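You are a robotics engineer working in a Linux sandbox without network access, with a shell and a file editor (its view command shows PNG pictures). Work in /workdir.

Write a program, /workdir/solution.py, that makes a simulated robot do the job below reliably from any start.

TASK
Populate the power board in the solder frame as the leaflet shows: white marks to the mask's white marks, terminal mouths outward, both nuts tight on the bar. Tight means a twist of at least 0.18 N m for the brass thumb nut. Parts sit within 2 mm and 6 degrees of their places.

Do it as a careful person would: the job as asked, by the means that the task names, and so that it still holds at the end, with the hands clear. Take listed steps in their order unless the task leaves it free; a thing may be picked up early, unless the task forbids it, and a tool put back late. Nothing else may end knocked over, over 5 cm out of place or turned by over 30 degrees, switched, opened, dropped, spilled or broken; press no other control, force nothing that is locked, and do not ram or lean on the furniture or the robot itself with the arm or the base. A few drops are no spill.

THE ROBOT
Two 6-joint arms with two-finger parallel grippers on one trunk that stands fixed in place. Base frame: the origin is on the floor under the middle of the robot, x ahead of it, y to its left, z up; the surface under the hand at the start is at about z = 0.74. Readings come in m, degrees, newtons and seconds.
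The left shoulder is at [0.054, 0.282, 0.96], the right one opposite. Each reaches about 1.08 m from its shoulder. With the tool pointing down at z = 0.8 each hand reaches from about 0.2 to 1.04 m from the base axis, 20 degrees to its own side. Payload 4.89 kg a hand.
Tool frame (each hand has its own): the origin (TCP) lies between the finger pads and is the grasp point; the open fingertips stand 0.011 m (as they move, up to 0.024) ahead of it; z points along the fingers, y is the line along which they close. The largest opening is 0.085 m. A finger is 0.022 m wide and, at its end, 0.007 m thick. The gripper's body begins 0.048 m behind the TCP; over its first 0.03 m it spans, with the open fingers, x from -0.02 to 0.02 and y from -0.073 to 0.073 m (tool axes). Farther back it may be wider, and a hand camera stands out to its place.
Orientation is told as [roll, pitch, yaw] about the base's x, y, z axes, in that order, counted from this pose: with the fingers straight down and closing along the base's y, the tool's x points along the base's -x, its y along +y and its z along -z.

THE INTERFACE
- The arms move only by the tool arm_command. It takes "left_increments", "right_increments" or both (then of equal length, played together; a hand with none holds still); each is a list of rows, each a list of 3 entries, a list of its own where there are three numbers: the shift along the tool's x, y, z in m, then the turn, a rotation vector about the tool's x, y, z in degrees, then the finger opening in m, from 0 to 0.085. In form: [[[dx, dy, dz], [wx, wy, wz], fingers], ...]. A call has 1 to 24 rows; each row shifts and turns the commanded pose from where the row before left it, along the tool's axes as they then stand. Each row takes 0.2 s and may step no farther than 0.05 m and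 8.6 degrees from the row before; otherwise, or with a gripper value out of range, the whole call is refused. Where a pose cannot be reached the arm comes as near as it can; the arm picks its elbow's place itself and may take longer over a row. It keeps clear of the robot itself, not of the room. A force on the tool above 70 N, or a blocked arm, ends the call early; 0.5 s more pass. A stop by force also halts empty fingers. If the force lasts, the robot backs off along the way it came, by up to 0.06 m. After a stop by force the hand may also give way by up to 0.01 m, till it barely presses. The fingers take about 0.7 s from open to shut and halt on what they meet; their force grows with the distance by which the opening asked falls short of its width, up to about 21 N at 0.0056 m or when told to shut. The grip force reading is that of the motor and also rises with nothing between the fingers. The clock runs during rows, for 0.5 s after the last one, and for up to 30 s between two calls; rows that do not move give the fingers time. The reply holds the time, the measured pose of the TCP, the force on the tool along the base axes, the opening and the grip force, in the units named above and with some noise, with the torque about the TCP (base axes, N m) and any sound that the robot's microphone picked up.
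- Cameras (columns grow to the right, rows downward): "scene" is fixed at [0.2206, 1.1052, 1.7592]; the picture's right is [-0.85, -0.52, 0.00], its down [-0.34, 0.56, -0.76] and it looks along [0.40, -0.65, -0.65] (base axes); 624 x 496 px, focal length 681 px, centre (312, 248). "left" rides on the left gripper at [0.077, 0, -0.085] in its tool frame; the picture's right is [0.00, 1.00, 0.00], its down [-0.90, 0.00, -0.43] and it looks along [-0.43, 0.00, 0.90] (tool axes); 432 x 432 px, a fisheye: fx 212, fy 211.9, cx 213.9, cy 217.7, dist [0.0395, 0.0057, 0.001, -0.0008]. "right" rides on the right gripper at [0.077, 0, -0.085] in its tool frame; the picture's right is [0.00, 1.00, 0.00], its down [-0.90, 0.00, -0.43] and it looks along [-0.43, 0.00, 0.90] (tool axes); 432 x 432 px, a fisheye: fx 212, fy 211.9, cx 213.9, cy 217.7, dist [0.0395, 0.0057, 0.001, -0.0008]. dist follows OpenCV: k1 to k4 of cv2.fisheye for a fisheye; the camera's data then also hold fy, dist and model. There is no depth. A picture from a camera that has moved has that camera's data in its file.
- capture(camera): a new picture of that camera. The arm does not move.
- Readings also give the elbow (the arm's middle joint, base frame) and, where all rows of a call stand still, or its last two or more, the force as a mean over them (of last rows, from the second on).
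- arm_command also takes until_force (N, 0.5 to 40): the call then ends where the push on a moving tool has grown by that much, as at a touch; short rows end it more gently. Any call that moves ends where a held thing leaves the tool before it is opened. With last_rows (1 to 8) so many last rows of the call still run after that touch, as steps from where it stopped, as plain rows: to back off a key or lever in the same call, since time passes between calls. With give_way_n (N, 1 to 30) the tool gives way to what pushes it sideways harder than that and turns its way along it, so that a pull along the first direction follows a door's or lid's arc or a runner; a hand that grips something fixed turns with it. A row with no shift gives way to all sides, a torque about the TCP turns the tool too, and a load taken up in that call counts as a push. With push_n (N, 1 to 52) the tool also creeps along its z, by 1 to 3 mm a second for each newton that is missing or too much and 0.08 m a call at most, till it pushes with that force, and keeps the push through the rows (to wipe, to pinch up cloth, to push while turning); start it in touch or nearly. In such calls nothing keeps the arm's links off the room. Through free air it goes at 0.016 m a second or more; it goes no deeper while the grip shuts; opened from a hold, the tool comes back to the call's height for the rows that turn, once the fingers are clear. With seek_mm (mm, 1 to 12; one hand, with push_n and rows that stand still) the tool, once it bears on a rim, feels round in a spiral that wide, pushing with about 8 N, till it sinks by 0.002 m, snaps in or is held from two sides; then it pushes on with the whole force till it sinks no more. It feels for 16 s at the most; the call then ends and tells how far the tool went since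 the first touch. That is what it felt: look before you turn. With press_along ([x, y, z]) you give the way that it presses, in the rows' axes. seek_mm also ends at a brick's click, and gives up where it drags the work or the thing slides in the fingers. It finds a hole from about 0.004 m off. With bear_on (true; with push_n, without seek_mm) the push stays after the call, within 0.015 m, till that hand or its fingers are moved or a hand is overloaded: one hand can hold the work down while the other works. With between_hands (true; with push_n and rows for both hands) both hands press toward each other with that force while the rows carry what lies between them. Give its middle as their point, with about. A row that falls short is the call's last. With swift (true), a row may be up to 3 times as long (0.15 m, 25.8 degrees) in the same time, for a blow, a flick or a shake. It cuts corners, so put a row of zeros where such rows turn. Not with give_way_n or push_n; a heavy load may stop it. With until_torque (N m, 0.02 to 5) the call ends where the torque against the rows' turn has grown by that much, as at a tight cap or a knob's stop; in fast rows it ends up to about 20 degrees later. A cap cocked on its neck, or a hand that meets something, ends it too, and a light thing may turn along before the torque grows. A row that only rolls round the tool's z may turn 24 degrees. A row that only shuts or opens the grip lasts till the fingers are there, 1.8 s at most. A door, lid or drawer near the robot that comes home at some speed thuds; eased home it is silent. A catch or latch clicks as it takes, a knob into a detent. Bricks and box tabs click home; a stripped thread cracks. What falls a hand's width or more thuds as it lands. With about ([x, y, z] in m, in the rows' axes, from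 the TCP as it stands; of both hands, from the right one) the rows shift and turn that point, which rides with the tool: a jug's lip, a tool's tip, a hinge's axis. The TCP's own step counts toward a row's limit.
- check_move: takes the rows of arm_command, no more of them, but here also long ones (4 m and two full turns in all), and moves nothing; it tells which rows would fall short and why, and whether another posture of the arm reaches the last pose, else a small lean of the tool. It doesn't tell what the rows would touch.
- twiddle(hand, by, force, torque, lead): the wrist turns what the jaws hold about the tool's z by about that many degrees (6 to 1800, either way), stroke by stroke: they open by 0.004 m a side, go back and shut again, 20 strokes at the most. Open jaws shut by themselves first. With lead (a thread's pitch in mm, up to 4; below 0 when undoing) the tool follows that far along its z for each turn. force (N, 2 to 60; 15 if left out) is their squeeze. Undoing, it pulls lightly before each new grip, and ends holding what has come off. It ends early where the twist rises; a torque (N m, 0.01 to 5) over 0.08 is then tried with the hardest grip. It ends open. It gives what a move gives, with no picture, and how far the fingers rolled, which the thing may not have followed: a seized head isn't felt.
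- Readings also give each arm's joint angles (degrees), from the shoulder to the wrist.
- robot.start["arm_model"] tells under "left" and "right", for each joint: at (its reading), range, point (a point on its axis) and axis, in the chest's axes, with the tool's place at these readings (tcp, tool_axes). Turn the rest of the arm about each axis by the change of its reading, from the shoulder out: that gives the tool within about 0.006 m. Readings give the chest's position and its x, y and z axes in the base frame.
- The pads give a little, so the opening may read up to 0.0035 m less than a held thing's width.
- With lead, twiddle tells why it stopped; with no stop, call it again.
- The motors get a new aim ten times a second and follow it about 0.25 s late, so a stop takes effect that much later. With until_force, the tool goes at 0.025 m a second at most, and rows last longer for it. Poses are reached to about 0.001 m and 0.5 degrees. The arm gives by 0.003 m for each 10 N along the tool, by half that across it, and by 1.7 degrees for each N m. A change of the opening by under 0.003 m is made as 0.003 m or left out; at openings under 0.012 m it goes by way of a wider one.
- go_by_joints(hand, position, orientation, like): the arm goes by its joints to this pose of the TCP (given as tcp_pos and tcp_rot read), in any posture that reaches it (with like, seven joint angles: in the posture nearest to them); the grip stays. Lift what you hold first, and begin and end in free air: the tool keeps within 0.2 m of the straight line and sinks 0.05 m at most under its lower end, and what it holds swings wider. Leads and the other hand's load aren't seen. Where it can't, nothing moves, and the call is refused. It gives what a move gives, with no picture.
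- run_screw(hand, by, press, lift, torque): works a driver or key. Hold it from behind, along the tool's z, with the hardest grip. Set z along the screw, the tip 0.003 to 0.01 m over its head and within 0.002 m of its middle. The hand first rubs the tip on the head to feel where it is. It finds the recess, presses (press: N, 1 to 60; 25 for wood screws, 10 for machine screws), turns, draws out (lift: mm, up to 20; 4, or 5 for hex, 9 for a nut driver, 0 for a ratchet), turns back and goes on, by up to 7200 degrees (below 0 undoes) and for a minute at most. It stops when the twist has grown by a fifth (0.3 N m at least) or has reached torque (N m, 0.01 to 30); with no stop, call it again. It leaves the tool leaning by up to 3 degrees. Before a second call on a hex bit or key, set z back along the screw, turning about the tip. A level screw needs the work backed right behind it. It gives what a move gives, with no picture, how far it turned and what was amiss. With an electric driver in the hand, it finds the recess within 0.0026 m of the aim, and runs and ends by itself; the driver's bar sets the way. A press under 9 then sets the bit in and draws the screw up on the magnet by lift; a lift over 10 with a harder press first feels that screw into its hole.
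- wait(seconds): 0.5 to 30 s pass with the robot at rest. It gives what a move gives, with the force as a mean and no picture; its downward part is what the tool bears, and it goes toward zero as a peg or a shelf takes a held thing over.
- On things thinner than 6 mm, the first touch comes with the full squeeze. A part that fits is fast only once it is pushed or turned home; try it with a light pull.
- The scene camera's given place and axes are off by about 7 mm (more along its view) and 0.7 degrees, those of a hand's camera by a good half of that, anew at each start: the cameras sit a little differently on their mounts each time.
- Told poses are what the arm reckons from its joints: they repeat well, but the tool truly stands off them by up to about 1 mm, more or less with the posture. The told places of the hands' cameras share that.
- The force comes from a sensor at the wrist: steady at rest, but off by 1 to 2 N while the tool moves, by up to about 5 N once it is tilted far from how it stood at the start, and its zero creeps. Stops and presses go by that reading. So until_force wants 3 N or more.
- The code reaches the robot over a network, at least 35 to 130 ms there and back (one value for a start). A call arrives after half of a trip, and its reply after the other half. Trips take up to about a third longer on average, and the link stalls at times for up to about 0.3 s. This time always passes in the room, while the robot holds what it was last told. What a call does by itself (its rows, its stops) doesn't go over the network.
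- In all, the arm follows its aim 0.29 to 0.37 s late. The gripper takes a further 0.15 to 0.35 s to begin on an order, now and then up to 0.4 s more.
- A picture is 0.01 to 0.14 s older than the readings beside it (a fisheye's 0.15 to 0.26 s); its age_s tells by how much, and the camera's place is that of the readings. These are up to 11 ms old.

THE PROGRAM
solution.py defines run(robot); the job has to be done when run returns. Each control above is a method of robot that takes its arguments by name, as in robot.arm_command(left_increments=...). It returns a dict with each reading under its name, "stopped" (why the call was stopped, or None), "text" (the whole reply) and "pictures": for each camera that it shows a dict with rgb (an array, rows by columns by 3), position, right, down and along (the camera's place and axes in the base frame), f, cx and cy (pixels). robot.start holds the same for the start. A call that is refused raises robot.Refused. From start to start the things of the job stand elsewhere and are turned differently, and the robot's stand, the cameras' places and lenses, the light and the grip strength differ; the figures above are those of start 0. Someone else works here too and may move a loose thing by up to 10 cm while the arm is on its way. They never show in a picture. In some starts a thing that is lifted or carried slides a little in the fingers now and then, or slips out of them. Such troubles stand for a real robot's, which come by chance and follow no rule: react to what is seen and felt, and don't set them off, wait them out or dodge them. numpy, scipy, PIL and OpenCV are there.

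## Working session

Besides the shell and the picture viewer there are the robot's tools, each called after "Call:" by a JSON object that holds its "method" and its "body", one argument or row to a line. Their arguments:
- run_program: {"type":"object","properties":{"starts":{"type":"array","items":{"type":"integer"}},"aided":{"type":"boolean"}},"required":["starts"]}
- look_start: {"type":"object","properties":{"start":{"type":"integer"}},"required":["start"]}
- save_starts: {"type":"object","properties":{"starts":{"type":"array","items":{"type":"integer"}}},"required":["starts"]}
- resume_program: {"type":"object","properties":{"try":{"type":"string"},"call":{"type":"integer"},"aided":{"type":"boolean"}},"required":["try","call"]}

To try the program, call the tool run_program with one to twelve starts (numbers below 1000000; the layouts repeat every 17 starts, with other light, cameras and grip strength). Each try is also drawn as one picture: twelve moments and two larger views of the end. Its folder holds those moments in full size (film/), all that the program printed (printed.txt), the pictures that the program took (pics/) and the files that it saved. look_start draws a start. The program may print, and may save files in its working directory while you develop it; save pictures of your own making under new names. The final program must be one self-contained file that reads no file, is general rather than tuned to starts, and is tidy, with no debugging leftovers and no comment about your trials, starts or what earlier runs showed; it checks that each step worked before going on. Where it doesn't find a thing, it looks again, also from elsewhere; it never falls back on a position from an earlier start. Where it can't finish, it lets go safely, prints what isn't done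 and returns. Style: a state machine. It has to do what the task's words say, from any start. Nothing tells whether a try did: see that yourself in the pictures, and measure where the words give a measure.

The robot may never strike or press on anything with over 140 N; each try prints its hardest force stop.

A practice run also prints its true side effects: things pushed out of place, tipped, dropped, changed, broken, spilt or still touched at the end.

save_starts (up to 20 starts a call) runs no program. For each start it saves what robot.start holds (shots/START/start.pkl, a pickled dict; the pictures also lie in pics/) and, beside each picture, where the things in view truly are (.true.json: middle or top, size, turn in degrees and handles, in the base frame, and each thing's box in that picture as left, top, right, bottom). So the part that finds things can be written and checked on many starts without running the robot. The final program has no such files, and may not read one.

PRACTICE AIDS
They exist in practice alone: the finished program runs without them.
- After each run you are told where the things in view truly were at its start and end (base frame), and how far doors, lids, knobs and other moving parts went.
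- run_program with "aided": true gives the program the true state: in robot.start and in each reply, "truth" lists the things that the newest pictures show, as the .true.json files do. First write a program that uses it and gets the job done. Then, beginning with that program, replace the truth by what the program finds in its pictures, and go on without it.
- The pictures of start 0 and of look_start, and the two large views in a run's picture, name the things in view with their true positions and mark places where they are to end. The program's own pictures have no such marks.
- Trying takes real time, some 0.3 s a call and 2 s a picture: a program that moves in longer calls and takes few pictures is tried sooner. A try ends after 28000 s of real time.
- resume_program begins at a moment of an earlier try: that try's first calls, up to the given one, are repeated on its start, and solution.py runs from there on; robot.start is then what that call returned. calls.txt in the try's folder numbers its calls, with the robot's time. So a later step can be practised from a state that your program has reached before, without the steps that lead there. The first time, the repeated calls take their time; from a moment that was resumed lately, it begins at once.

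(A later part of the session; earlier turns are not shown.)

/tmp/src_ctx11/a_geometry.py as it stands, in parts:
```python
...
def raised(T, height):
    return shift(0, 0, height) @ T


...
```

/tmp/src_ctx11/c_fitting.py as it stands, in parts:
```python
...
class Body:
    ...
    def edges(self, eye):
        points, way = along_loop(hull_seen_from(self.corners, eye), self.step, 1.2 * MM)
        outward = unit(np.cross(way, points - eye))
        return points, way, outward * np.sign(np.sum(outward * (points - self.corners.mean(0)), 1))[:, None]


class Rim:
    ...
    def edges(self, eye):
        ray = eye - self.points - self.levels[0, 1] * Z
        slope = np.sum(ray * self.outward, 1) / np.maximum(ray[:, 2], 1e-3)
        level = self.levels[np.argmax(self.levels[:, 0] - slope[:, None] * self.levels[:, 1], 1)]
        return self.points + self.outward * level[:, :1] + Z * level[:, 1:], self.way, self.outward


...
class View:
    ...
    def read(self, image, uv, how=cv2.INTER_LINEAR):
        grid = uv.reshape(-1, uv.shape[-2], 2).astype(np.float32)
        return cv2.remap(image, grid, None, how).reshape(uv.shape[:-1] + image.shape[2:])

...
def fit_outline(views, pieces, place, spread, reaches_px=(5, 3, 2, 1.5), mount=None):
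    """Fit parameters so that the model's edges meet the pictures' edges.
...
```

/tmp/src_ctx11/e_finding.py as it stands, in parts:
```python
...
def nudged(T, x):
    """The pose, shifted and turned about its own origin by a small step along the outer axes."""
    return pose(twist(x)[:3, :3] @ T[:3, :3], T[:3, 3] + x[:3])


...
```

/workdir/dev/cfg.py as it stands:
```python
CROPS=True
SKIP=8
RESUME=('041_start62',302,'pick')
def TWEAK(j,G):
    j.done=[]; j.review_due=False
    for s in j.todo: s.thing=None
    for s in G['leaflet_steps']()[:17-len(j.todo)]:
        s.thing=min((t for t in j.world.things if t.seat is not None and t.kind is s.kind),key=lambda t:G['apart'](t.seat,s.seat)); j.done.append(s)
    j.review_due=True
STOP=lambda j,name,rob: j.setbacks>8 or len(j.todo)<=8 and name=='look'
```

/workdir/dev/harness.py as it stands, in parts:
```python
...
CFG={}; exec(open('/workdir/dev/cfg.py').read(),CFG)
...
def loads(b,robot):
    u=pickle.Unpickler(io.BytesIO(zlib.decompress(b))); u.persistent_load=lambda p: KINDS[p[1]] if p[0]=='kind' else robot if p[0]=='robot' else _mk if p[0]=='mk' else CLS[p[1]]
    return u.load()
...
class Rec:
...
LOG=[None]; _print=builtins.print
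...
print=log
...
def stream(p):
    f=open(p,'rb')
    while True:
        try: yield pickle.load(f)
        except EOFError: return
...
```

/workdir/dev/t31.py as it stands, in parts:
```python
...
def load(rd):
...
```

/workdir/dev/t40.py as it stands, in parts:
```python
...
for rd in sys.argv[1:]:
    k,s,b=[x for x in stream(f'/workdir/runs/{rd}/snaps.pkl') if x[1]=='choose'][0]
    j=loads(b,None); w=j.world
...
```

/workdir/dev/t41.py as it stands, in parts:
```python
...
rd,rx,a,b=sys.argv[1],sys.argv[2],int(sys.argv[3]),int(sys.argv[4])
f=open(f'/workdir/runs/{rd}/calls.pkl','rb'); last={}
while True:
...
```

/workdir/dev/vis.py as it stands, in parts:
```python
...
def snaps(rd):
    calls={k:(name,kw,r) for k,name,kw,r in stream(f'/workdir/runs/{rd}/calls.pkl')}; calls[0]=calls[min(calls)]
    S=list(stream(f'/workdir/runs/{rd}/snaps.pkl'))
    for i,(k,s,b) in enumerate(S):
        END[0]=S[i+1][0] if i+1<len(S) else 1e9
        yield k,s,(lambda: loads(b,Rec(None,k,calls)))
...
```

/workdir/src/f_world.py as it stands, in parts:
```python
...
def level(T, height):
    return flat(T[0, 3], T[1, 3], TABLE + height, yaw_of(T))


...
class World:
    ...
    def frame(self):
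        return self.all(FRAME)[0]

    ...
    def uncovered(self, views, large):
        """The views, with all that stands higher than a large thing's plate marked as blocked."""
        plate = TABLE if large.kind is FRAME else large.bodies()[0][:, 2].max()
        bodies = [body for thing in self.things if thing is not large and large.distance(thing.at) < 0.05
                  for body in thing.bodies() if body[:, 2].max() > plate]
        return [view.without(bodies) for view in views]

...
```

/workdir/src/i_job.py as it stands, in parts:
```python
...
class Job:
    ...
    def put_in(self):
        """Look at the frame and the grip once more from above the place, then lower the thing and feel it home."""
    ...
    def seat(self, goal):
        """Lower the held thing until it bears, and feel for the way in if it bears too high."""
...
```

```bash
cd /workdir && cat dev/t23.py; cat dev/base.py | head -30; cat src/a_geometry.py src/b_robot_model.py; cat src/e_finding.py
```

```text
# replay calibrate with the present code
import sys
exec(open('/workdir/dev/harness.py').read()); LOG[0]=io.StringIO(); CFG.pop('STOP',0)
for rd in sys.argv[1:]:
    j=replay(rd,0,'calibrate'); t=time.time()
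    try: print_=j.calibrate()
    except (Stop,Setback) as e: print_=str(e)
    _print(rd,print_,'%.0fs'%(time.time()-t),{k.name:len(j.world.all(k))-n for k,n in {**PARTS,**LARGE}.items() if len(j.world.all(k))!=n},'low',[(t.kind.name[:5],round(float(t.merit),2)) for t in j.world.loose_parts() if t.merit<1.15],'identify calls',LOG[0].getvalue().count('identify')); LOG[0]=io.StringIO()
import glob, pickle, sys, json, time
for _f in sorted(glob.glob('/workdir/src/[a-y]_*.py')): exec(compile(open(_f).read(), _f, 'exec'))
np.set_printoptions(precision=3,suppress=True,linewidth=170)
def save(p, im): cv2.imwrite(p, np.ascontiguousarray(np.clip(im,0,255).astype(np.uint8)[:, :, ::-1]))
def tile(ims, n):
    ims=[np.clip(i,0,255).astype(np.uint8) for i in ims]
    h=max(i.shape[0] for i in ims); w=max(i.shape[1] for i in ims)
    ims=[np.pad(i,((0,h-i.shape[0]),(0,w-i.shape[1]),(0,0))) for i in ims]
    while len(ims)%n: ims.append(np.zeros_like(ims[0]))
    return np.vstack([np.hstack(ims[i:i+n]) for i in range(0,len(ims),n)])
def ortho(v,T,w,h,res):
    u,vv=np.meshgrid((np.arange(w)-(w-1)/2)*res,-(np.arange(h)-(h-1)/2)*res)
    return v.read(v.rgb,v.project(put(T,np.stack([u,vv,0*u],-1))),cv2.INTER_CUBIC)
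def zoom(v,at,size=0.06,n=300,things=(),marks=(),free=False,text=None):
    """virtual pinhole crop; things = [(T,pieces)]"""
    at=np.array(at,float); a=unit(at-v.eye); up=Z if abs(a[2])<0.97 else X
    ex=unit(np.cross(a,up)); ey=np.cross(a,ex); res=size/n
    u,w=np.meshgrid((np.arange(n)-(n-1)/2)*res,(np.arange(n)-(n-1)/2)*res)
    uv=v.project(at+u[...,None]*ex+w[...,None]*ey); im=v.read(v.rgb,uv,cv2.INTER_CUBIC)
    if free: im[~v.clear(uv)]=im[~v.clear(uv)]*0.7+[0,0,70]
    im=np.clip(im,0,255).astype(np.uint8).copy(); D=np.linalg.norm(at-v.eye)
    def px(P): q=P-v.eye; return np.c_[q@ex,q@ey]/(q@a)[:,None]*D/res+(n-1)/2
    for T,pcs in things:
        for p in pcs:
            for q in px(put(T,p.edges(put(inv(T),v.eye))[0])): cv2.circle(im,(int(q[0]*8),int(q[1]*8)),5,(0,255,0),-1,cv2.LINE_AA,3)
    if len(marks):
        for q in px(np.array(marks)): cv2.circle(im,(int(q[0]*8),int(q[1]*8)),16,(255,0,255),1,cv2.LINE_AA,3)
    if text: cv2.putText(im,text,(3,12),0,0.4,(255,255,0),1,cv2.LINE_AA)
    return im
def own(c,he,gap=0.085,margin=2):
import copy
from functools import lru_cache, partial
from itertools import product
from operator import itemgetter

import cv2
import numpy as np
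from scipy.spatial import ConvexHull
from scipy.spatial.transform import Rotation

# ---------------------------------------------------------------- poses (4 x 4 matrices, metres)

MM = 0.001
X, Y, Z = np.eye(3)


def pose(rot=np.eye(3), at=(0, 0, 0)):
    T = np.eye(4)
    T[:3, :3], T[:3, 3] = rot, at
    return T


def shift(*at):
    return pose(at=np.ravel(at))


def turn(axis, degrees):
    return pose(cv2.Rodrigues(np.radians(degrees) * np.asarray(axis, float))[0])


def flat(x, y, z, yaw):
    return shift(x, y, z) @ turn(Z, yaw)


def twist(v):
    """The pose given by a shift and a rotation vector."""
    return pose(cv2.Rodrigues(np.asarray(v[3:6], float))[0], v[:3])


def axes(y, z, at=(0, 0, 0)):
    return pose(np.array([np.cross(y, z), y, z], float).T, at)


def inv(T):
    return pose(T[:3, :3].T, -T[:3, :3].T @ T[:3, 3])


def put(T, points):
    return np.asarray(points, float) @ T[:3, :3].T + T[:3, 3]


def between(A, B, share):
    spin = cv2.Rodrigues(A[:3, :3].T @ B[:3, :3])[0].ravel()
    return pose(A[:3, :3] @ cv2.Rodrigues(spin * share)[0], A[:3, 3] + share * (B[:3, 3] - A[:3, 3]))


def raised(T, height):
    return shift(0, 0, height) @ T


def yaw_of(T):
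    return np.degrees(np.arctan2(T[1, 0], T[0, 0]))


def angle_between(A, B):
    return np.degrees(np.arccos(np.clip((np.sum(A[:3, :3] * B[:3, :3]) - 1) / 2, -1, 1)))


def apart(A, B):
    return float(np.linalg.norm(A[:3, 3] - B[:3, 3]))


def unit(v):
    return v / np.maximum(np.linalg.norm(v, axis=-1, keepdims=True), 1e-12)


def wrap(degrees):
    return (degrees + 180) % 360 - 180


def around(degrees):
    """Level unit vectors at these angles."""
    a = np.radians(degrees)
    return np.stack([np.cos(a), np.sin(a), 0 * a], -1)


# ---------------------------------------------------------------- the arms and the grippers

SIDES = ("left", "right")
TABLE = 0.74
HAND_DOWN = np.diag([-1.0, 1.0, -1.0])
LENS = np.array([0.077, 0.0, -0.085])
LENS_AXES = np.array([[0, 1, 0], [-0.9027, 0, -0.4302], [-0.4302, 0, 0.9027]]).T
HIP = np.array([0.06, 0.42, 0.96])
UPPER_ARM, FOREARM, ARM_OFFSET, WRIST_LINK, TOOL_LENGTH = 0.425, 0.392, 0.134, 0.1, 0.242
WRIST_RADIUS, WIDEST = 0.06, 0.085


def tool_pose(position, rpy):
    return pose(Rotation.from_euler("xyz", rpy, degrees=True).as_matrix() @ HAND_DOWN, position)


def posture(side, T):
    """Inverse kinematics for a stack of tool poses: the joints that matter, the reach to spare and the
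    height of the wrist's underside."""
    mirror = np.array([1, 1 if side == "left" else -1, 1])
    x, z = T[..., :3, 0] * mirror, T[..., :3, 2] * mirror
    centre = T[..., :3, 3] * mirror - TOOL_LENGTH * z - HIP
    radius = np.maximum(np.hypot(centre[..., 0], centre[..., 1]), ARM_OFFSET)
    heading = np.degrees(np.arctan2(centre[..., 1], centre[..., 0]) + np.arcsin(ARM_OFFSET / radius))
    out, across = around(heading), around(heading + 90)
    link = unit(np.cross(z, across))
    wrist = centre - WRIST_LINK * link
    far, high = np.sum(wrist * out, -1), wrist[..., 2]
    stretch = np.hypot(far, high)
    return dict(spare=np.minimum(UPPER_ARM + FOREARM - stretch, stretch - 0.25),
                swing=np.degrees(np.arcsin(np.clip(np.sum(z * across, -1), -1, 1))),
                nod=np.degrees(np.arctan2(link[..., 2], np.sum(link * out, -1))),
                roll=np.degrees(np.arctan2(np.sum(x * np.cross(z, link), -1), -np.sum(x * link, -1))),
                underside=np.minimum(high, centre[..., 2]) + HIP[2] - WRIST_RADIUS,
                centre=(centre + HIP) * mirror, across=across * mirror)


def reaches(side, T, spare=0.006):
    q = posture(side, T)
    return ((q["spare"] > spare) & (q["underside"] > TABLE + 0.04)
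            & (abs(q["swing"]) < 72) & (abs(q["nod"]) < 80) & (abs(q["roll"]) < 166))


def tip_reach(gap):
    """How far the fingertips stand ahead of the TCP at this opening."""
    return np.sqrt(0.0571 ** 2 - (gap / 2 - 0.0055) ** 2) - 0.0325


def block(xs, ys, zs):
    return np.array([[x, y, z] for x in xs for y in ys for z in zs], float)


def drum(radius, z0, z1, sides=32, at=(0, 0)):
    ring = around(np.arange(sides) * 360 / sides) * radius + [*at, 0]
    return np.vstack([ring + z0 * Z, ring + z1 * Z])


def gripper_pieces(gap):
    """The gripper as convex pieces (their corners in the tool frame); the two pads come first."""
    h, tip = gap / 2 / MM, tip_reach(gap) / MM
    knuckle = -68 - 20 * (gap / WIDEST) ** 1.3
    finger = [
        block((-11, 11), (h, h + 7), (tip - 38, tip)),
        np.vstack([block((-8, 8), (h + 6, h + 11.5), [tip - 5.5]), block((-9, 9), (h + 6, h + 14.5), (tip - 15, tip - 38))]),
        np.vstack([block((-10, 10), (h + 6, h + 14.5), [tip - 29]),
                   block((-13.5, 13.5), (h + 1, h + 31), (tip - 47, tip - 56))]),
        np.vstack([block((-18, 18), (h + 1.5, h + 14), (tip - 39, tip - 50)), block((-20, 20), (7, 20), (-72, -84))]),
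        np.vstack([block((-12, 12), (h + 19, h + 31), (tip - 46, tip - 56)),
                   block((-12, 12), (30, 69), (knuckle - 7, knuckle + 6))])]
    pieces = [piece * [1, sign, 1] for piece in finger for sign in (1, -1)]
    pieces += [np.vstack([block((-17, 17), (-22, 22), [-51]), block((-20, 20), (-42, 42), (-82, -100))]),
               drum(39, -290, -97, 12),
               block((-58, -30), (-20, 20), (-140, -88)),
               block((-17, 17), (-17, 17), (-36, -2)) @ LENS_AXES.T + LENS / MM,
               np.vstack([block([36], (-8, 8), (-132, -118)), block([85], (-8, 8), (-108, -94))])]
    return [piece * MM for piece in pieces]



# ---------------------------------------------------------------- finding things in pictures

CHART_CORNER, CHART_STEP, CHART_SHAPE = np.array([0.48, -0.72]), 0.002, (400, 780)
CHART_GRID = (np.stack(np.indices(CHART_SHAPE), -1) * CHART_STEP + CHART_CORNER).astype(np.float32)


def chart_points(height):
    return np.dstack([CHART_GRID, np.zeros(CHART_SHAPE, np.float32) + np.float32(TABLE + height)])


def chart_cells(points):
    """The (row, column) of the table chart under each point."""
    cells = np.round((np.asarray(points)[..., :2] - CHART_CORNER) / CHART_STEP).astype(int)
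    return tuple(np.clip(cells[..., i], 0, CHART_SHAPE[i] - 1) for i in (0, 1))


def chart(views, height, colour, flattest=0.55):
    """The evidence for a colour at some height over the table, from all views; steep views count most."""
    points = chart_points(height)
    total, weights = np.zeros(CHART_SHAPE, np.float32), np.full(CHART_SHAPE, 2e-3, np.float32)
    for view in views:
        near = np.argwhere(unit(view.eye - points[::4, ::4])[..., 2] > flattest) * 4
        if len(near):
            part = tuple(slice(near[:, i].min(), near[:, i].max() + 1) for i in (0, 1))
            uv = view.project(points[part])
            weight = view.clear(uv) * np.maximum(unit(view.eye - points[part])[..., 2] - flattest, 0) ** 2
            weights[part] += weight
            total[part] += weight * view.read(view.map(colour), uv)
    return total / weights


def paint(image, T, corners, value=1.0, margin=0.0):
    """Fill the outline of a convex body, seen from above, into a chart."""
    cells = ((put(T, corners)[:, :2] - CHART_CORNER) / CHART_STEP)[:, ::-1]
    rim = [np.round(cells[hull_order(cells)] * 8).astype(np.int32)]
    cv2.fillPoly(image, rim, value, shift=3)
    if margin:
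        cv2.polylines(image, rim, True, value, int(2 * margin / CHART_STEP) + 1, shift=3)


def disc(radius):
    return cv2.getStructuringElement(cv2.MORPH_ELLIPSE, (2 * int(round(radius / CHART_STEP)) + 1,) * 2)


def match_shape(evidence, filled, empty, yaws):
    """The level pose at which some solids best cover the evidence and others stay off it, and how well (up to 1)."""
    half = 2 * int(np.abs(np.vstack(empty)[:, :2]).max() / CHART_STEP * 0.72) + 1
    middle = CHART_CORNER + (half - 0.5) * CHART_STEP

    def coarse(image):
        return cv2.resize(image, None, fx=0.5, fy=0.5, interpolation=cv2.INTER_AREA)

    best, evidence = (None, -9.0), coarse(evidence)
    for yaw in yaws:
        shapes = np.zeros((2, 2 * half, 2 * half), np.float32)
        for shape, solids in zip(shapes, (filled, empty)):
            for solid in solids:
                paint(shape, flat(*middle, 0, yaw), solid)
        on, off = coarse(shapes[0]), coarse(np.maximum(shapes[1] - shapes[0], 0))
        score = cv2.filter2D(evidence, -1, 0.65 * on / on.sum() - 0.35 * off / off.sum(), borderType=cv2.BORDER_CONSTANT)
        cell = np.unravel_index(np.argmax(score), score.shape)
        if score[cell] > best[1]:
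            best = (flat(*(CHART_CORNER + (2 * np.array(cell) + 0.5) * CHART_STEP), TABLE, yaw), score[cell])
    return best


def match_flat(kind, evidence):
    """Where a large flat thing (its first solids) lies on a chart of its colour, but for a half turn."""
    wider = [solid + np.sign(solid - solid.mean(0)) * 0.012 for solid in kind.solids[:4]]
    T, score = match_shape(evidence, kind.solids[:4], wider, np.arange(0, 180, 3))
    return shift(0, 0, -kind.bottom) @ T, score


def trace_bar(views, centre):
    """Rough poses of the bar near a point, however it leans: along the line through what is blue in all views."""
    points = np.stack(np.indices((120, 120, 22)), -1).reshape(120, -1, 3) * 0.003 + [*(centre[:2] - 0.18), TABLE]
    votes = 0
    for view in views:
        uv = view.project(points)
        votes = votes + view.clear(uv) * np.where(view.read(view.map(BAR.colour), uv) > -0.3, 1, -3)
    cloud = points[votes >= 3]
    if len(cloud) < 200:
        return []
    pairs = np.random.default_rng(0).choice(cloud, (150, 2))
    cloud = max((cloud[np.linalg.norm(np.cross(cloud - a, unit(b - a)), axis=1) < 0.01]
                 for a, b in pairs if np.linalg.norm(b - a) > 0.03), key=len, default=cloud)
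    middle = cloud.mean(0)
    along = np.linalg.svd(cloud - middle, full_matrices=False)[2][0]
    ends, across = np.percentile((cloud - middle) @ along, (0.5, 99.5)), unit(np.cross(Z, along))
    T = axes(across, np.cross(along, across), middle)
    return [T @ shift(x, 0, 0) @ turn(X, roll) for x in ends + BAR.corners[:, 0].max() * np.array([1, -1])
            for roll in (0, 45)]


def nudged(T, x):
    """The pose, shifted and turned about its own origin by a small step along the outer axes."""
    return pose(twist(x)[:3, :3] @ T[:3, :3], T[:3, 3] + x[:3])


def refine(kind, T, views, play, lean, reaches_px=(4, 3, 2, 1.5)):
    """Fit a pose to the edges, free by about play (m) along and lean (rad) about the base's axes."""
    spread = np.r_[np.broadcast_to(play, 3), np.broadcast_to(lean, 3)]
    x, share = fit_outline(views, kind.edges, lambda x, k: nudged(T, x), spread, reaches_px)
    return nudged(T, x), share


def orient(kind, T, views, trust=0.0):
    """Of the poses with this outline, the one that the cues speak for, and by how much over any unlike one."""
    if not kind.cues:
        return T, 9.0
    poses = T @ kind.turns
    alike = np.array([turn(Z, yaw)[:3, :3] for yaw in kind.alike])

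    def nearness(P):
        traces = np.einsum("kij,nij->kn", P[:3, :3] @ alike, poses[:, :3, :3]).max(0)
        return np.maximum(1 - np.arccos(np.clip((traces - 1) / 2, -1, 1)) / 0.7, 0)

    votes = sum(cue.judge(views, poses) for cue in kind.cues) + trust * nearness(T) - 1e-3 * (np.arange(len(poses)) > 0)
    best = poses[np.argmax(votes)]
    lead = votes.max() - votes[nearness(best) == 0].max()
    if kind.borders:
        yaws = np.arange(-28, 28.5)
        best, turns = T if trust and angle_between(best, T) < 32 else best, np.array([turn(Z, yaw) for yaw in yaws])
        contrast = sum(border.contrast(view, poses) for view in views
                       for poses in [refine(kind, best, [view], 0.15 * MM, 1e-4, (2, 1.5))[0] @ turns]
                       for border in kind.borders)
        best = best @ turns[np.argmax(np.convolve(contrast, [0.25, 0.5, 0.25], "same") - 0.08 * (yaws / 12) ** 2)]
    return best, lead


def inside(corners, points, margin=0.0):
    planes = ConvexHull(corners).equations
    near = ((points >= corners.min(0) - margin) & (points <= corners.max(0) + margin)).all(-1)
    near[near] = (points[near] @ planes[:, :-1].T + planes[:, -1]).max(-1) <= margin
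    return near


VOXEL = 1.5 * MM


@lru_cache
def postures_of(kind):
    """The ways a part may lie or lean: rotations, leans, the origin's height, and voxels just in and outside it."""
    cloud = np.random.default_rng(0).uniform(-0.026, 0.026, (20000, 3))
    depth = [np.any([inside(solid, cloud, margin * MM) for solid in kind.solids], 0) for margin in (-3, -1, 2, 4)]
    tips = [(0, 0)] + [(lean, way) for lean in (14, 28) for way in range(0, 360, 60)]
    ways = [(turn(Z, yaw) @ turn(around(float(way)), lean) @ rest, lean) for rest in kind.rests
            for yaw in range(0, 1 if kind.round and abs(rest[2, 2]) > 0.99 else 180 if kind.cues else 360, 15)
            for lean, way in tips]
    probes = [np.array([np.round(put(R, points) / VOXEL) for R, _ in ways], np.int32)
              for points in (cloud[depth[1] & ~depth[0]][:70], cloud[depth[3] & ~depth[2]][:50])]
    heights = np.array([-put(R, np.vstack(kind.solids))[:, 2].min() for R, _ in ways])
    return [R for R, _ in ways], np.array([lean for _, lean in ways]), heights, *probes


class Fill:
    """How well a part, in each of its postures, fills the space near a point that has its colour in all views."""

    def __init__(self, kind, views, near, floor, ground):
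        self.kind, self.views, self.floor, self.ground = kind, views, floor, ground
        self.corner, shape = np.r_[near[:2] - 0.042, TABLE - 0.012], (58, 58, int((ground + 0.066) / VOXEL) + 2)
        voxels = (np.stack(np.indices(shape), -1) * VOXEL + self.corner).reshape(shape[0], -1, 3).astype(np.float32)
        total, seen, least = 0.0, 0.3, np.where(voxels[..., 2] < TABLE + floor, -1, 1)
        for view in views:
            uv = view.project(voxels)
            value, clear = view.read(view.map(kind.printed), uv), view.clear(uv)
            total, seen, least = total + value * clear, seen + clear, np.minimum(least, np.where(clear, value, 1))
        self.fill, self.spill = (total / seen).ravel().astype(np.float32), least.ravel().astype(np.float32)
        self.strides = np.array([shape[1] * shape[2], shape[2], 1], np.int32)
        self.area = block(*[range(20, 38, 2)] * 2, range(shape[2])).astype(np.int32)
        self.rotations, self.leans, self.heights, self.within, self.without = postures_of(kind)

    def best_place(self, k, cells, low, high):
        """The score and the pose at the best of these cells for posture k, its foot between two heights."""
        lift = self.corner[2] + cells[:, 2] * VOXEL - TABLE - self.heights[k]
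        cells = cells[(lift > low - VOXEL / 2) & (lift <= high + VOXEL / 2)]
        if not len(cells):
            return -9.0, np.eye(4)
        start = (cells @ self.strides)[:, None]
        score = (self.fill.take(start + self.within[k] @ self.strides, mode="clip").mean(1)
                 - 0.5 * self.spill.take(start + self.without[k] @ self.strides, mode="clip").mean(1))
        at = self.corner + cells[np.argmax(score)] * VOXEL
        at[2] = TABLE + self.heights[k] + low if low == high else at[2]
        return score.max() - 0.002 * self.leans[k], shift(at) @ self.rotations[k]

    def best_few(self, poses, shifts, count):
        """Of these poses, each with its best shift: the unlike ones whose outlines suit the pictures best."""
        scores = np.array([likeness(self.kind, T, self.views, shifts).mean(0) for T in poses])
        chosen = []
        for k in np.argsort(-scores.max(1)):
            T = shift(shifts[np.argmax(scores[k])]) @ poses[k]
            if len(chosen) < count and all(outline_gap(self.kind, T, other) > 0.0028 for other in chosen):
                chosen.append(T)
        return chosen

    def resting(self):
        """Rough poses at which the part lies flat on the floor or on the ground beside it, or stands on its leads."""
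        kind, floors = self.kind, (self.floor, self.ground)[:1 + (self.ground > self.floor + 0.004)]
        rests = list(product(floors, kind.rests)) + [(self.floor + LEAD * MM, kind.rests[0])] * (not kind.round)
        poses = [self.best_place(k, self.area, height, height)[1] for k in np.flatnonzero(self.leans == 0)
                 for height, rest in rests if np.allclose(self.rotations[k][2], rest[2])]
        return self.best_few(poses, block(*[range(-3, 4)] * 2, [0]) * VOXEL, 4)

    def leaning(self):
        """Rough poses at which the part may lean on something as high as the ground."""
        span = (-0.0015, self.ground + 0.006)
        T = max((self.best_place(k, self.area, *span) for k in np.flatnonzero(self.leans == 0)), key=itemgetter(0))[1]
        cells = (np.round((T[:3, 3] - self.corner) / VOXEL) + block(*[range(-3, 4)] * 3)).astype(np.int32)
        places = sorted((self.best_place(k, cells, *span) for k in range(len(self.leans))), key=itemgetter(0))
        return self.best_few([T for _, T in places[-60:]], block(*[range(-1, 2)] * 3) * VOXEL, 4)


def outline_gap(kind, A, B, ways=unit(np.random.default_rng(1).normal(size=(60, 3)))):
    """How far apart the surfaces of a part at two poses lie at most."""
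    a, b = ((put(T, np.vstack(kind.solids)) @ ways.T).max(0) for T in (A, B))
    return abs(a - b).max()


def likeness(kind, T, views, shifts=0 * Z):
    """For each view (and each shift of the part), from -1 to 1: does its colour fill its outline and end there?"""
    hull, marks = Body(np.vstack([edge.corners for edge in kind.edges]) / MM, step=2.0), []
    for view in views:
        points, _, outward = hull.edges(put(inv(T), view.eye))
        rings = np.stack([points * 0.3, points * 0.65, points - 1.5 * MM * outward, points + 2.2 * MM * outward])
        uv = view.project(put(T, rings) + shifts[..., None, None, :])
        value, clear = view.read(view.map(kind.printed), uv), view.clear(uv)
        marks.append(np.sum(value * clear * [[0.15], [0.2], [0.3], [-0.35]], (-2, -1))
                     / len(points) / np.maximum(clear.mean((-2, -1)), 0.5))
    return np.array(marks)


def locate_part(kind, views_at, near, floor, ground):
    """The best pose of a part of this kind near a point, and its merit (above 1 for a good fit).

    views_at(point) gives the views with all that may hide a thing at that point marked as blocked.
    """
    def fit(T, bonus, *freedom):
        views = views_at(T[:3, 3])
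        T, share = refine(kind, T, views, *freedom)
        return T, share + bonus + likeness(kind, T, views).mean()

    fill = Fill(kind, views_at(near + (ground - floor) * Z), near, floor, ground)
    fits = [fit(T, 0.1, (0.002, 0.002, 0.0002), (0.005, 0.005, 0.12)) for T in fill.resting()]
    if 0.6 < max(merit for _, merit in fits) < 1.65:
        fits += [fit(T, 0.0, 0.002, 0.12, (3, 2, 1.5)) for T in fill.leaning()]
    return max(fits, key=itemgetter(1))
```

```bash
cd /workdir && cat > /tmp/a8.py <<'EOF'
exec(open('/workdir/dev/harness.py').read()); LOG[0]=io.StringIO(); CFG.pop('STOP',0); CFG['CROPS']=False
import sys
out=[]
class Got(Stop): pass
for rd in sys.argv[2:]:
    calls={k:(name,kw,r) for k,name,kw,r in stream(f'/workdir/runs/{rd}/calls.pkl')}; calls[0]=calls[min(calls)]
    S=list(stream(f'/workdir/runs/{rd}/snaps.pkl'))
    for i,(k,s,b) in enumerate(S[:-1]):
        if s!='put_in' or S[i+1][1]!='check': continue
        j=loads(b,Rec(None,k,calls))
        if j.thing.kind not in PARTS or j.thing.kind is NUT: continue
        nxt=loads(S[i+1][2],None); side=j.arm.side
        final=nxt.world.frame.T@nxt.release[1]; grip=nxt.arms[side].grip
        part=final@grip
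        w=j.world; box={}
        def ff(views,rough=False): box['v']=views; raise Got()
        w.fit_frame=ff
        try: j.put_in()
        except Got: pass
        except (Stop,Setback) as e: continue
        if 'v' not in box: continue
        m=w.all(MASK)[0]; T0=level(m.T,m.seat[2,3]); v=w.uncovered(box['v'],m); local=inv(m.seat)@j.goal
        res={}
        def fit(name,pieces,spread,views=v,T=T0):
            x,share=fit_outline(views,pieces,lambda x,k:nudged(T,x),spread,(4,3,2,1.5)); P=nudged(T,x)
            res[name]=np.r_[(P@local)[:3,3]*1000,share]
        base=[.002,.002,.0005,.003,.003,.03]
        res['prev']=np.r_[(m.T@local)[:3,3]*1000,1]
        fit('A',MASK.edges,base)
        fit('noknob',MASK.edges[:1]+MASK.edges[2:],base)
        fit('zfix',MASK.edges,[.002,.002,.00002,.0001,.0001,.03],T=level(m.T,m.at[2]-TABLE))
        fit('zfix0',MASK.edges,[.002,.002,.00002,.0001,.0001,.03],T=raised(T0,.0005))
        fit('level',MASK.edges,[.002,.002,.0005,.0001,.0001,.03])
        fit('nk+z',MASK.edges[:1]+MASK.edges[2:],[.002,.002,.00005,.0005,.0005,.03],T=raised(T0,.0005))
        fit('tight',MASK.edges,[.0002,.0002,.0001,.0005,.0005,.002],T=level(m.T,m.at[2]-TABLE))
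        out.append((rd,k,side,j.thing.kind.name,part[:3,3]*1000,res,final))
pickle.dump(out,open(sys.argv[1],'wb'))
EOF
(python3 /tmp/a8.py /tmp/p1.pkl 034_start9 034_start12 034_start13 034_start14 041_start55 041_start53 & python3 /tmp/a8.py /tmp/p2.pkl 034_start15 034_start16 041_start56 041_start58 035_start18 035_start23; wait) 2>&1 | tail; cat > /tmp/a9.py <<'EOF'
import pickle,numpy as np
np.set_printoptions(precision=2,suppress=True)
R=pickle.load(open('/tmp/p1.pkl','rb'))+pickle.load(open('/tmp/p2.pkl','rb')); print(len(R))
def rep(n,E):
    d=np.hypot(E[:,0],E[:,1]); print('%-10s'%n,'rms %.2f'%np.sqrt((d**2).mean()),np.percentile(d,[50,75,90,97,100]),'z',E[:,2].mean().round(2),E[:,2].std().round(2))
for n in R[0][5]: rep(n,np.array([r[4]-r[5][n][:3] for r in R]))
for a in (.3,.5): rep('mix%.1f'%a,np.array([r[4]-((1-a)*r[5]['A']+a*r[5]['prev'])[:3] for r in R]))
# in the tool frame
E=np.array([r[6][:3,:3].T@((r[4]-r[5]['A'][:3])*[1,1,0]) for r in R]); print('tool frame mean',E.mean(0),E.std(0))
for lo,hi in((0,.65),(.65,.75),(.75,.85),(.85,1.1)):
    Q=[r for r in R if lo<=r[5]['A'][3]<hi]; print(lo,len(Q),{n:round(float(np.sqrt(np.mean([np.sum((r[4]-r[5][n][:3])[:2]**2) for r in Q]))),2) for n in R[0][5]})
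EOF
python3 /tmp/a9.py
```

```text
142
prev       rms 1.21 [0.81 1.23 1.66 2.61 4.83] z 0.33 1.05
A          rms 1.03 [0.59 0.86 1.42 2.7  3.47] z 0.07 1.04
noknob     rms 1.04 [0.61 0.89 1.45 2.64 3.69] z 0.05 1.06
zfix       rms 1.02 [0.64 0.91 1.62 2.53 3.26] z 0.31 1.03
zfix0      rms 1.05 [0.64 0.95 1.46 2.73 3.32] z 0.61 1.1
level      rms 1.03 [0.6  0.87 1.43 2.73 3.49] z 0.1 1.02
nk+z       rms 1.11 [0.65 1.   1.71 3.07 3.83] z 0.59 1.1
tight      rms 1.06 [0.61 0.9  1.63 2.63 4.45] z 0.25 1.02
mix0.3     rms 1.01 [0.61 0.86 1.48 2.64 3.48] z 0.15 0.99
mix0.5     rms 1.03 [0.63 0.92 1.6  2.66 3.48] z 0.2 0.98
tool frame mean [-0.33  0.06  0.02] [0.83 0.47 0.16]
0 9 {'prev': 1.46, 'A': 1.67, 'noknob': 1.59, 'zfix': 1.59, 'zfix0': 1.65, 'level': 1.69, 'nk+z': 1.64, 'tight': 1.45}
0.65 20 {'prev': 1.03, 'A': 1.11, 'noknob': 1.12, 'zfix': 1.08, 'zfix0': 1.05, 'level': 1.12, 'nk+z': 1.11, 'tight': 1.02}
0.75 38 {'prev': 1.31, 'A': 1.24, 'noknob': 1.27, 'zfix': 1.2, 'zfix0': 1.24, 'level': 1.23, 'nk+z': 1.37, 'tight': 1.21}
0.85 75 {'prev': 1.16, 'A': 0.74, 'noknob': 0.76, 'zfix': 0.79, 'zfix0': 0.83, 'level': 0.76, 'nk+z': 0.85, 'tight': 0.93}
```

```bash
cd /workdir && sed -n 1,149p src/d_kinds.py; cat dev/build.sh; awk 'length>120 {print FILENAME":"FNR": "$0}' src/*.py; python3 -m pyflakes --version; python3 -m pycodestyle --version
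```

```text
# ---------------------------------------------------------------- what the things look like (sizes in mm)

LEAD = 4.5
WHITE, DARK = (1, 1, 1), (-1, -1, -1)
HALF_TURNS = [np.eye(4), turn(Z, 180), turn(X, 180), turn(Y, 180)]
BOX_RESTS = [np.eye(4), turn(X, 90), turn(Y, 90)]


def brick(width, depth, height, at=(0, 0, 0)):
    return block((-width / 2, width / 2), (-depth / 2, depth / 2), (-height / 2, height / 2)) + at


def slab(width, depth, z0, z1, at=(0, 0)):
    return brick(width, depth, z1 - z0, (*at, (z0 + z1) / 2))


class Cue:
    """A sign of how a thing is turned: some spots are lighter than others by about step (below 0: are not)."""

    def __init__(self, light, dark, normal, step=60.0, image="light", slack=-0.2):
        self.light, self.dark = np.array(light) * MM, np.array(dark) * MM
        self.normal, self.step, self.image, self.slack = np.array(normal, float), step, image, slack
        self.middle = self.light.mean(0)

    def judge(self, views, T):
        """For a stack of poses: near 1 where the sign shows, below 0 where it should show and does not."""
        total, weights = 0.0, 0.25
        for view in views:
            ray = view.eye - T[:, :3, :3] @ self.middle - T[:, :3, 3]
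            weight = np.clip(np.sum(unit(ray) * (T[:, :3, :3] @ self.normal), 1) + self.slack, 0, 0.5)
            weight *= np.minimum(0.16 / np.linalg.norm(ray, axis=1), 1.2) ** 2
            levels = []
            for spots in (self.light, self.dark):
                uv = view.project(spots @ T[:, :3, :3].transpose(0, 2, 1) + T[:, None, :3, 3])
                clear = view.clear(uv)
                weight = weight * np.clip(2 * clear.mean(1) - 1, 0, 1)
                levels.append(np.sum(view.read(view.map(self.image), uv) * clear, 1) / np.maximum(clear.sum(1), 1))
            rise = (levels[0] - levels[1]) / self.step
            total = total + weight * (np.clip(rise if self.step > 0 else 0.8 - abs(rise), -0.3, 1.3) - 0.3)
            weights = weights + weight
        return total / weights


class Stripe:
    """A white stripe on a round thing, about its -x: on a ring of spots it spans half degrees to either side."""

    STEP = 3
    TURNS = [flip @ turn(Z, angle) for flip in HALF_TURNS[::2] for angle in range(0, 360, 3)]

    def __init__(self, radius, heights, half, on_top=False):
        outward = around(np.arange(180.0, 540, self.STEP))[:, None]
        self.spots = (outward * radius + np.array(heights)[:, None] * Z) * MM
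        self.normals, self.half = outward * 0 + Z if on_top else outward, round(half / self.STEP)

    def judge(self, views, T):
        """Like a cue's, for a pose in all TURNS."""
        return np.concatenate([self.votes(views, base) for base in T[::len(self.spots)]])

    def votes(self, views, T):
        def ahead(values, steps):
            return np.array([np.roll(values, -k) for k in steps])

        spots, total, weights = put(T, self.spots), 0.0, 0.25
        for view in views:
            uv, ray = view.project(spots), view.eye - spots
            clear = view.clear(uv)
            light = np.sum(view.read(view.map("light"), uv) * clear, 1) / np.maximum(clear.sum(1), 1)
            seen = np.mean(clear * np.clip(np.sum(unit(ray) * (self.normals @ T[:3, :3].T), 2) - 0.45, 0, 0.4), 1)
            seen *= min(0.16 / np.linalg.norm(ray.mean((0, 1))), 1.2) ** 2
            for side in (1, -1):
                within, beyond = (side * (self.half + way * np.arange(1, 5)) for way in (-1, 1))
                rise = np.log(ahead(light, within).mean(0) + 15) - np.log(ahead(light, beyond).mean(0) + 15)
                weight = ahead(seen, np.r_[within[:2], beyond[:2]]).min(0) * (ahead(seen, [within[3], beyond[3]]).min(0) > 0)
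                total, weights = total + weight * (np.clip(rise / 1.1, -0.3, 1.8) - 0.3), weights + weight
            dark = ahead(seen * np.clip((70 - light) / 30, 0, 1), range(2 - self.half, self.half - 1)).mean(0)
            total, weights = total - 2 * dark, weights + dark
        return total / weights


class Border:
    """A straight border of white print: its ends, the way out of the white, and its face's normal."""

    def __init__(self, start, end, outward, normal):
        self.points, self.outward, self.normal = np.linspace(start, end, 16) * MM, outward, normal
        self.slack, self.steepest = ((-1, -0.5, 0, 0.5, 1), 0.3) if normal[2] else ((0,), 0.5)

    def contrast(self, view, T):
        """For a stack of poses: from 0 to 1, how sharply the picture steps from white to dark along the border."""
        def pixels(step):
            return view.project((self.points + step * self.outward) @ T[:, :3, :3].transpose(0, 2, 1) + T[:, None, :3, 3])

        uv, light = pixels(0.0), view.map("light")
        along = unit(uv[:, -1:] - uv[:, :1])
        out = along[..., ::-1] * [1, -1]
        out = out * np.sign(np.sum(out * (pixels(MM) - uv), -1, keepdims=True))
        ray = unit(view.eye - T[:, :3, :3] @ self.points.mean(0) - T[:, :3, 3])
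        seen = view.clear(uv) * np.clip((np.sum(ray * (T[:, :3, :3] @ self.normal), 1) - self.steepest) * 12, 0, 1)[:, None]
        deep = view.read(light, pixels(-1.8 * MM))
        rises = [np.minimum(view.read(light, uv + (k - 0.8) * out), 1.3 * deep) - view.read(light, uv + (k + 0.8) * out)
                 for k in self.slack]
        return np.max([np.mean(seen * np.sqrt(np.clip(rise - 8, 0, 150) / 150), 1) for rise in rises], 0)


def lead_cue(leads, bottom):
    on = np.array([[x, y, bottom - z] for x, y in leads for z in (2.0, 2.8, 3.6)])
    return Cue(on, np.vstack([on + 3.5 * X, on - 3.5 * X]), -Z, 25.0, "ridge", 0.25)


def band_cue(width, depth, top):
    across = np.linspace(-0.35, 0.35, 5) * depth
    return Cue(block(np.array([2.2, 3.8]) - width / 2, across, [top]),
               block([7.6 - width / 2, width / 2 - 1.8], across, [top]), Z, 0.7, "shade")


class Kind:
    """A sort of thing.

    solids: its convex pieces, with their shades; edges: what shows in a picture;
    colour: its colour names; pale: those of its print and its glints;
    turns: the turns that keep its outline, told apart by the cues; rests: how it may lie on a table;
    borders: the print that tells a round thing's turn more finely;
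    faces: for each closing direction of a grip, the solid that the pads bear on (ends: the same for top and leads);
    alike: the turns about its upright axis that make no difference.
    """

    def __init__(self, name, colour, solids, edges=None, cues=(), turns=HALF_TURNS[:2], rests=BOX_RESTS[:1],
                 faces=(), leads=(), borders=(), pale="", alike=(0,), shades=None):
        self.name, self.colour, self.cues, self.rests = name, colour, cues, rests
        self.printed = " ".join([colour] + [word + "?" for word in pale.split()])
        self.shades = shades or [colour.split()[0]] * len(solids)
        self.solids = [solid * MM for solid in solids]
        self.edges, self.borders = edges or [Body(solid) for solid in solids], list(borders)
        self.turns, self.alike, self.leads = np.array(turns), alike, leads
        self.faces = [(around(angle), solid * MM) for angle, solid in faces]
        corners = np.vstack(self.solids)
        self.bottom, self.top = corners[:, 2].min(), corners[:, 2].max()
        tips = [[x * MM, y * MM, self.bottom - LEAD * MM] for x, y in leads]
        self.corners, self.tips = np.vstack([corners] + tips), np.reshape(tips, (-1, 3))
        self.radius = np.linalg.norm(self.corners[:, :2], axis=1).max()
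        self.round = len(faces) > 2
        self.ends = [(Z, self.corners)] if tips and cues else []


def box_part(name, colour, size, leads, cues, turns=HALF_TURNS, **more):
    body = brick(*size)
    return Kind(name, colour, [body], [Body(brick(*(np.array(size) - 0.4)))], cues + [lead_cue(leads, -size[2] / 2)],
                turns, BOX_RESTS, [(0, body), (90, body)], leads, **more)
#!/bin/bash
# build.sh [out]: the self-contained program
cd /workdir; python3 - "$@" <<'P'
import glob,re,sys
parts=[open(f).read().strip('\n') for f in sorted(glob.glob('src/[a-z]_*.py'))]
open(sys.argv[1] if len(sys.argv)>1 else 'solution.py','w').write('\n\n\n'.join(parts)+'\n')
P
src/b_robot_model.py:65:         np.vstack([block((-8, 8), (h + 6, h + 11.5), [tip - 5.5]), block((-9, 9), (h + 6, h + 14.5), (tip - 15, tip - 38))]),
src/d_kinds.py:75:                 weight = ahead(seen, np.r_[within[:2], beyond[:2]]).min(0) * (ahead(seen, [within[3], beyond[3]]).min(0) > 0)
src/d_kinds.py:92:             return view.project((self.points + step * self.outward) @ T[:, :3, :3].transpose(0, 2, 1) + T[:, None, :3, 3])
src/d_kinds.py:99:         seen = view.clear(uv) * np.clip((np.sum(ray * (T[:, :3, :3] @ self.normal), 1) - self.steepest) * 12, 0, 1)[:, None]
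src/d_kinds.py:178:     cues += [Cue(block(poles, [7.5 * side], (-4, 8)), block(poles, [7.5 * side], (2, 3.5)), side * Y, -0.5 * side, "shade")
src/d_kinds.py:215:            (7, TERMINAL, (-75, -44), 0), (7, TERMINAL, (75, -44), 0), (7, RELAY, (-26, -44), 0), (7, RELAY, (26, -44), 0)]
src/d_kinds.py:244:                 [Cue(spots * [1, -1, 1], spots, Z, 30.0)], faces=[(0, sink), (90, sink)], shades=["green", "black grey"])
src/e_finding.py:62:         score = cv2.filter2D(evidence, -1, 0.65 * on / on.sum() - 0.35 * off / off.sum(), borderType=cv2.BORDER_CONSTANT)
src/f_world.py:151:         """A pose of a large thing that is free to lean (the bar also to roll), and the share of its edges that agree."""
src/f_world.py:280:         near = [thing for thing in self.things if thing.distance(at) < 0.02 and (thing.kind in LARGE or thing.doubt < ROUGH)]
src/f_world.py:344:             if np.linalg.norm((thing.at - centre)[:2]) < close and not (thing.doubt == FINE and self.fit_part(thing, views)):
src/g_arm.py:103:         if self.held and (self.gap < max(self.width - 5 * MM, self.opening + 0.7 * MM) or "left the tool" in str(stopped)):
src/g_arm.py:226:         starts = [(0, 0, 0)] + wide * [(x, z, a) for x in (-4, 0, 4) for z in (-4, 0, 4, 8) for a in (-24, -12, 0, 12, 24)]
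src/h_grips.py:385:     levers = np.min([(half[:2] + way * spots[:, :2]) / np.maximum(half[:2] + way * part[:2], MM) for way in (1, -1)], (0, 2))
src/i_job.py:389:         clear = grippers_clear((inv(giver.T) @ thing.T @ grip.tools[0] @ shift(0, 0, -1.5 * MM))[None], giver.width, width)
python3.13: No module named pyflakes
python3.13: No module named pycodestyle
```

```bash
cd /workdir && cat > /tmp/b1.py <<'EOF'
import re,glob,numpy as np,collections
D=collections.defaultdict(list)
for p in sorted(glob.glob('/workdir/runs/03[45]*/log.txt')+glob.glob('/workdir/runs/04[12]*/log.txt')):
    blocks=re.split(r'\n(?=#\d+ t)',open(p).read())
    for b,nb in zip(blocks,blocks[1:]):
        if ' CHECK ' in b.split('\n')[0] and ' CHOOSE ' in nb.split('\n')[0]:
            m=re.findall(r'TRUE (.*) \[(.*)\] yaw-goal (\S+)',b); s=re.findall(r'sits \d \S+ (\S+)deg \[(.*?)\]',b)
            if m: D[m[-1][0]].append((float(m[-1][2]),float(s[-1][1].split()[2]),np.hypot(*map(float,m[-1][1].split()[:2])),p.split('/')[-2]))
for k,v in D.items():
    y=np.array([(a[0]+90)%180-90 if 'choke' in k or 'film' in k else a[0] for a in v]); print(k,len(v),'yaw',np.percentile(y,[0,10,50,90,100]).round(1),'xy',np.percentile([a[2] for a in v],[50,100]).round(1),[(a[0],a[1],a[3]) for a,b in zip(v,y) if abs(b)>3.8 and 'nut' not in k])
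EOF
python3 /tmp/b1.py
```

```text
upright copper choke 17 yaw [-0.6 -0.4  0.   0.4  0.5] xy [0.9 1.6] []
large black capacitor 34 yaw [-3.1 -1.6  0.2  1.6  3. ] xy [0.6 1.6] []
red film capacitor 35 yaw [-1.3 -0.6  0.   0.6  1.1] xy [0.7 1.4] []
blue transformer 17 yaw [-0.4 -0.3  0.   0.5  1. ] xy [0.8 1.6] []
purple capacitor 34 yaw [-4.1 -1.5  0.7  3.1 91.4] xy [ 0.7 67.9] [(-4.1, -2.2, '034_start14'), (88.7, 0.0, '034_start15'), (91.4, 0.0, '041_start53'), (4.1, 2.1, '041_start58')]
grey terminal block 46 yaw [-1.3 -0.5 -0.1  0.4  1.3] xy [ 1.7 54.3] []
black relay 30 yaw [-0.6 -0.5 -0.1  0.4  0.8] xy [0.7 1.9] []
```

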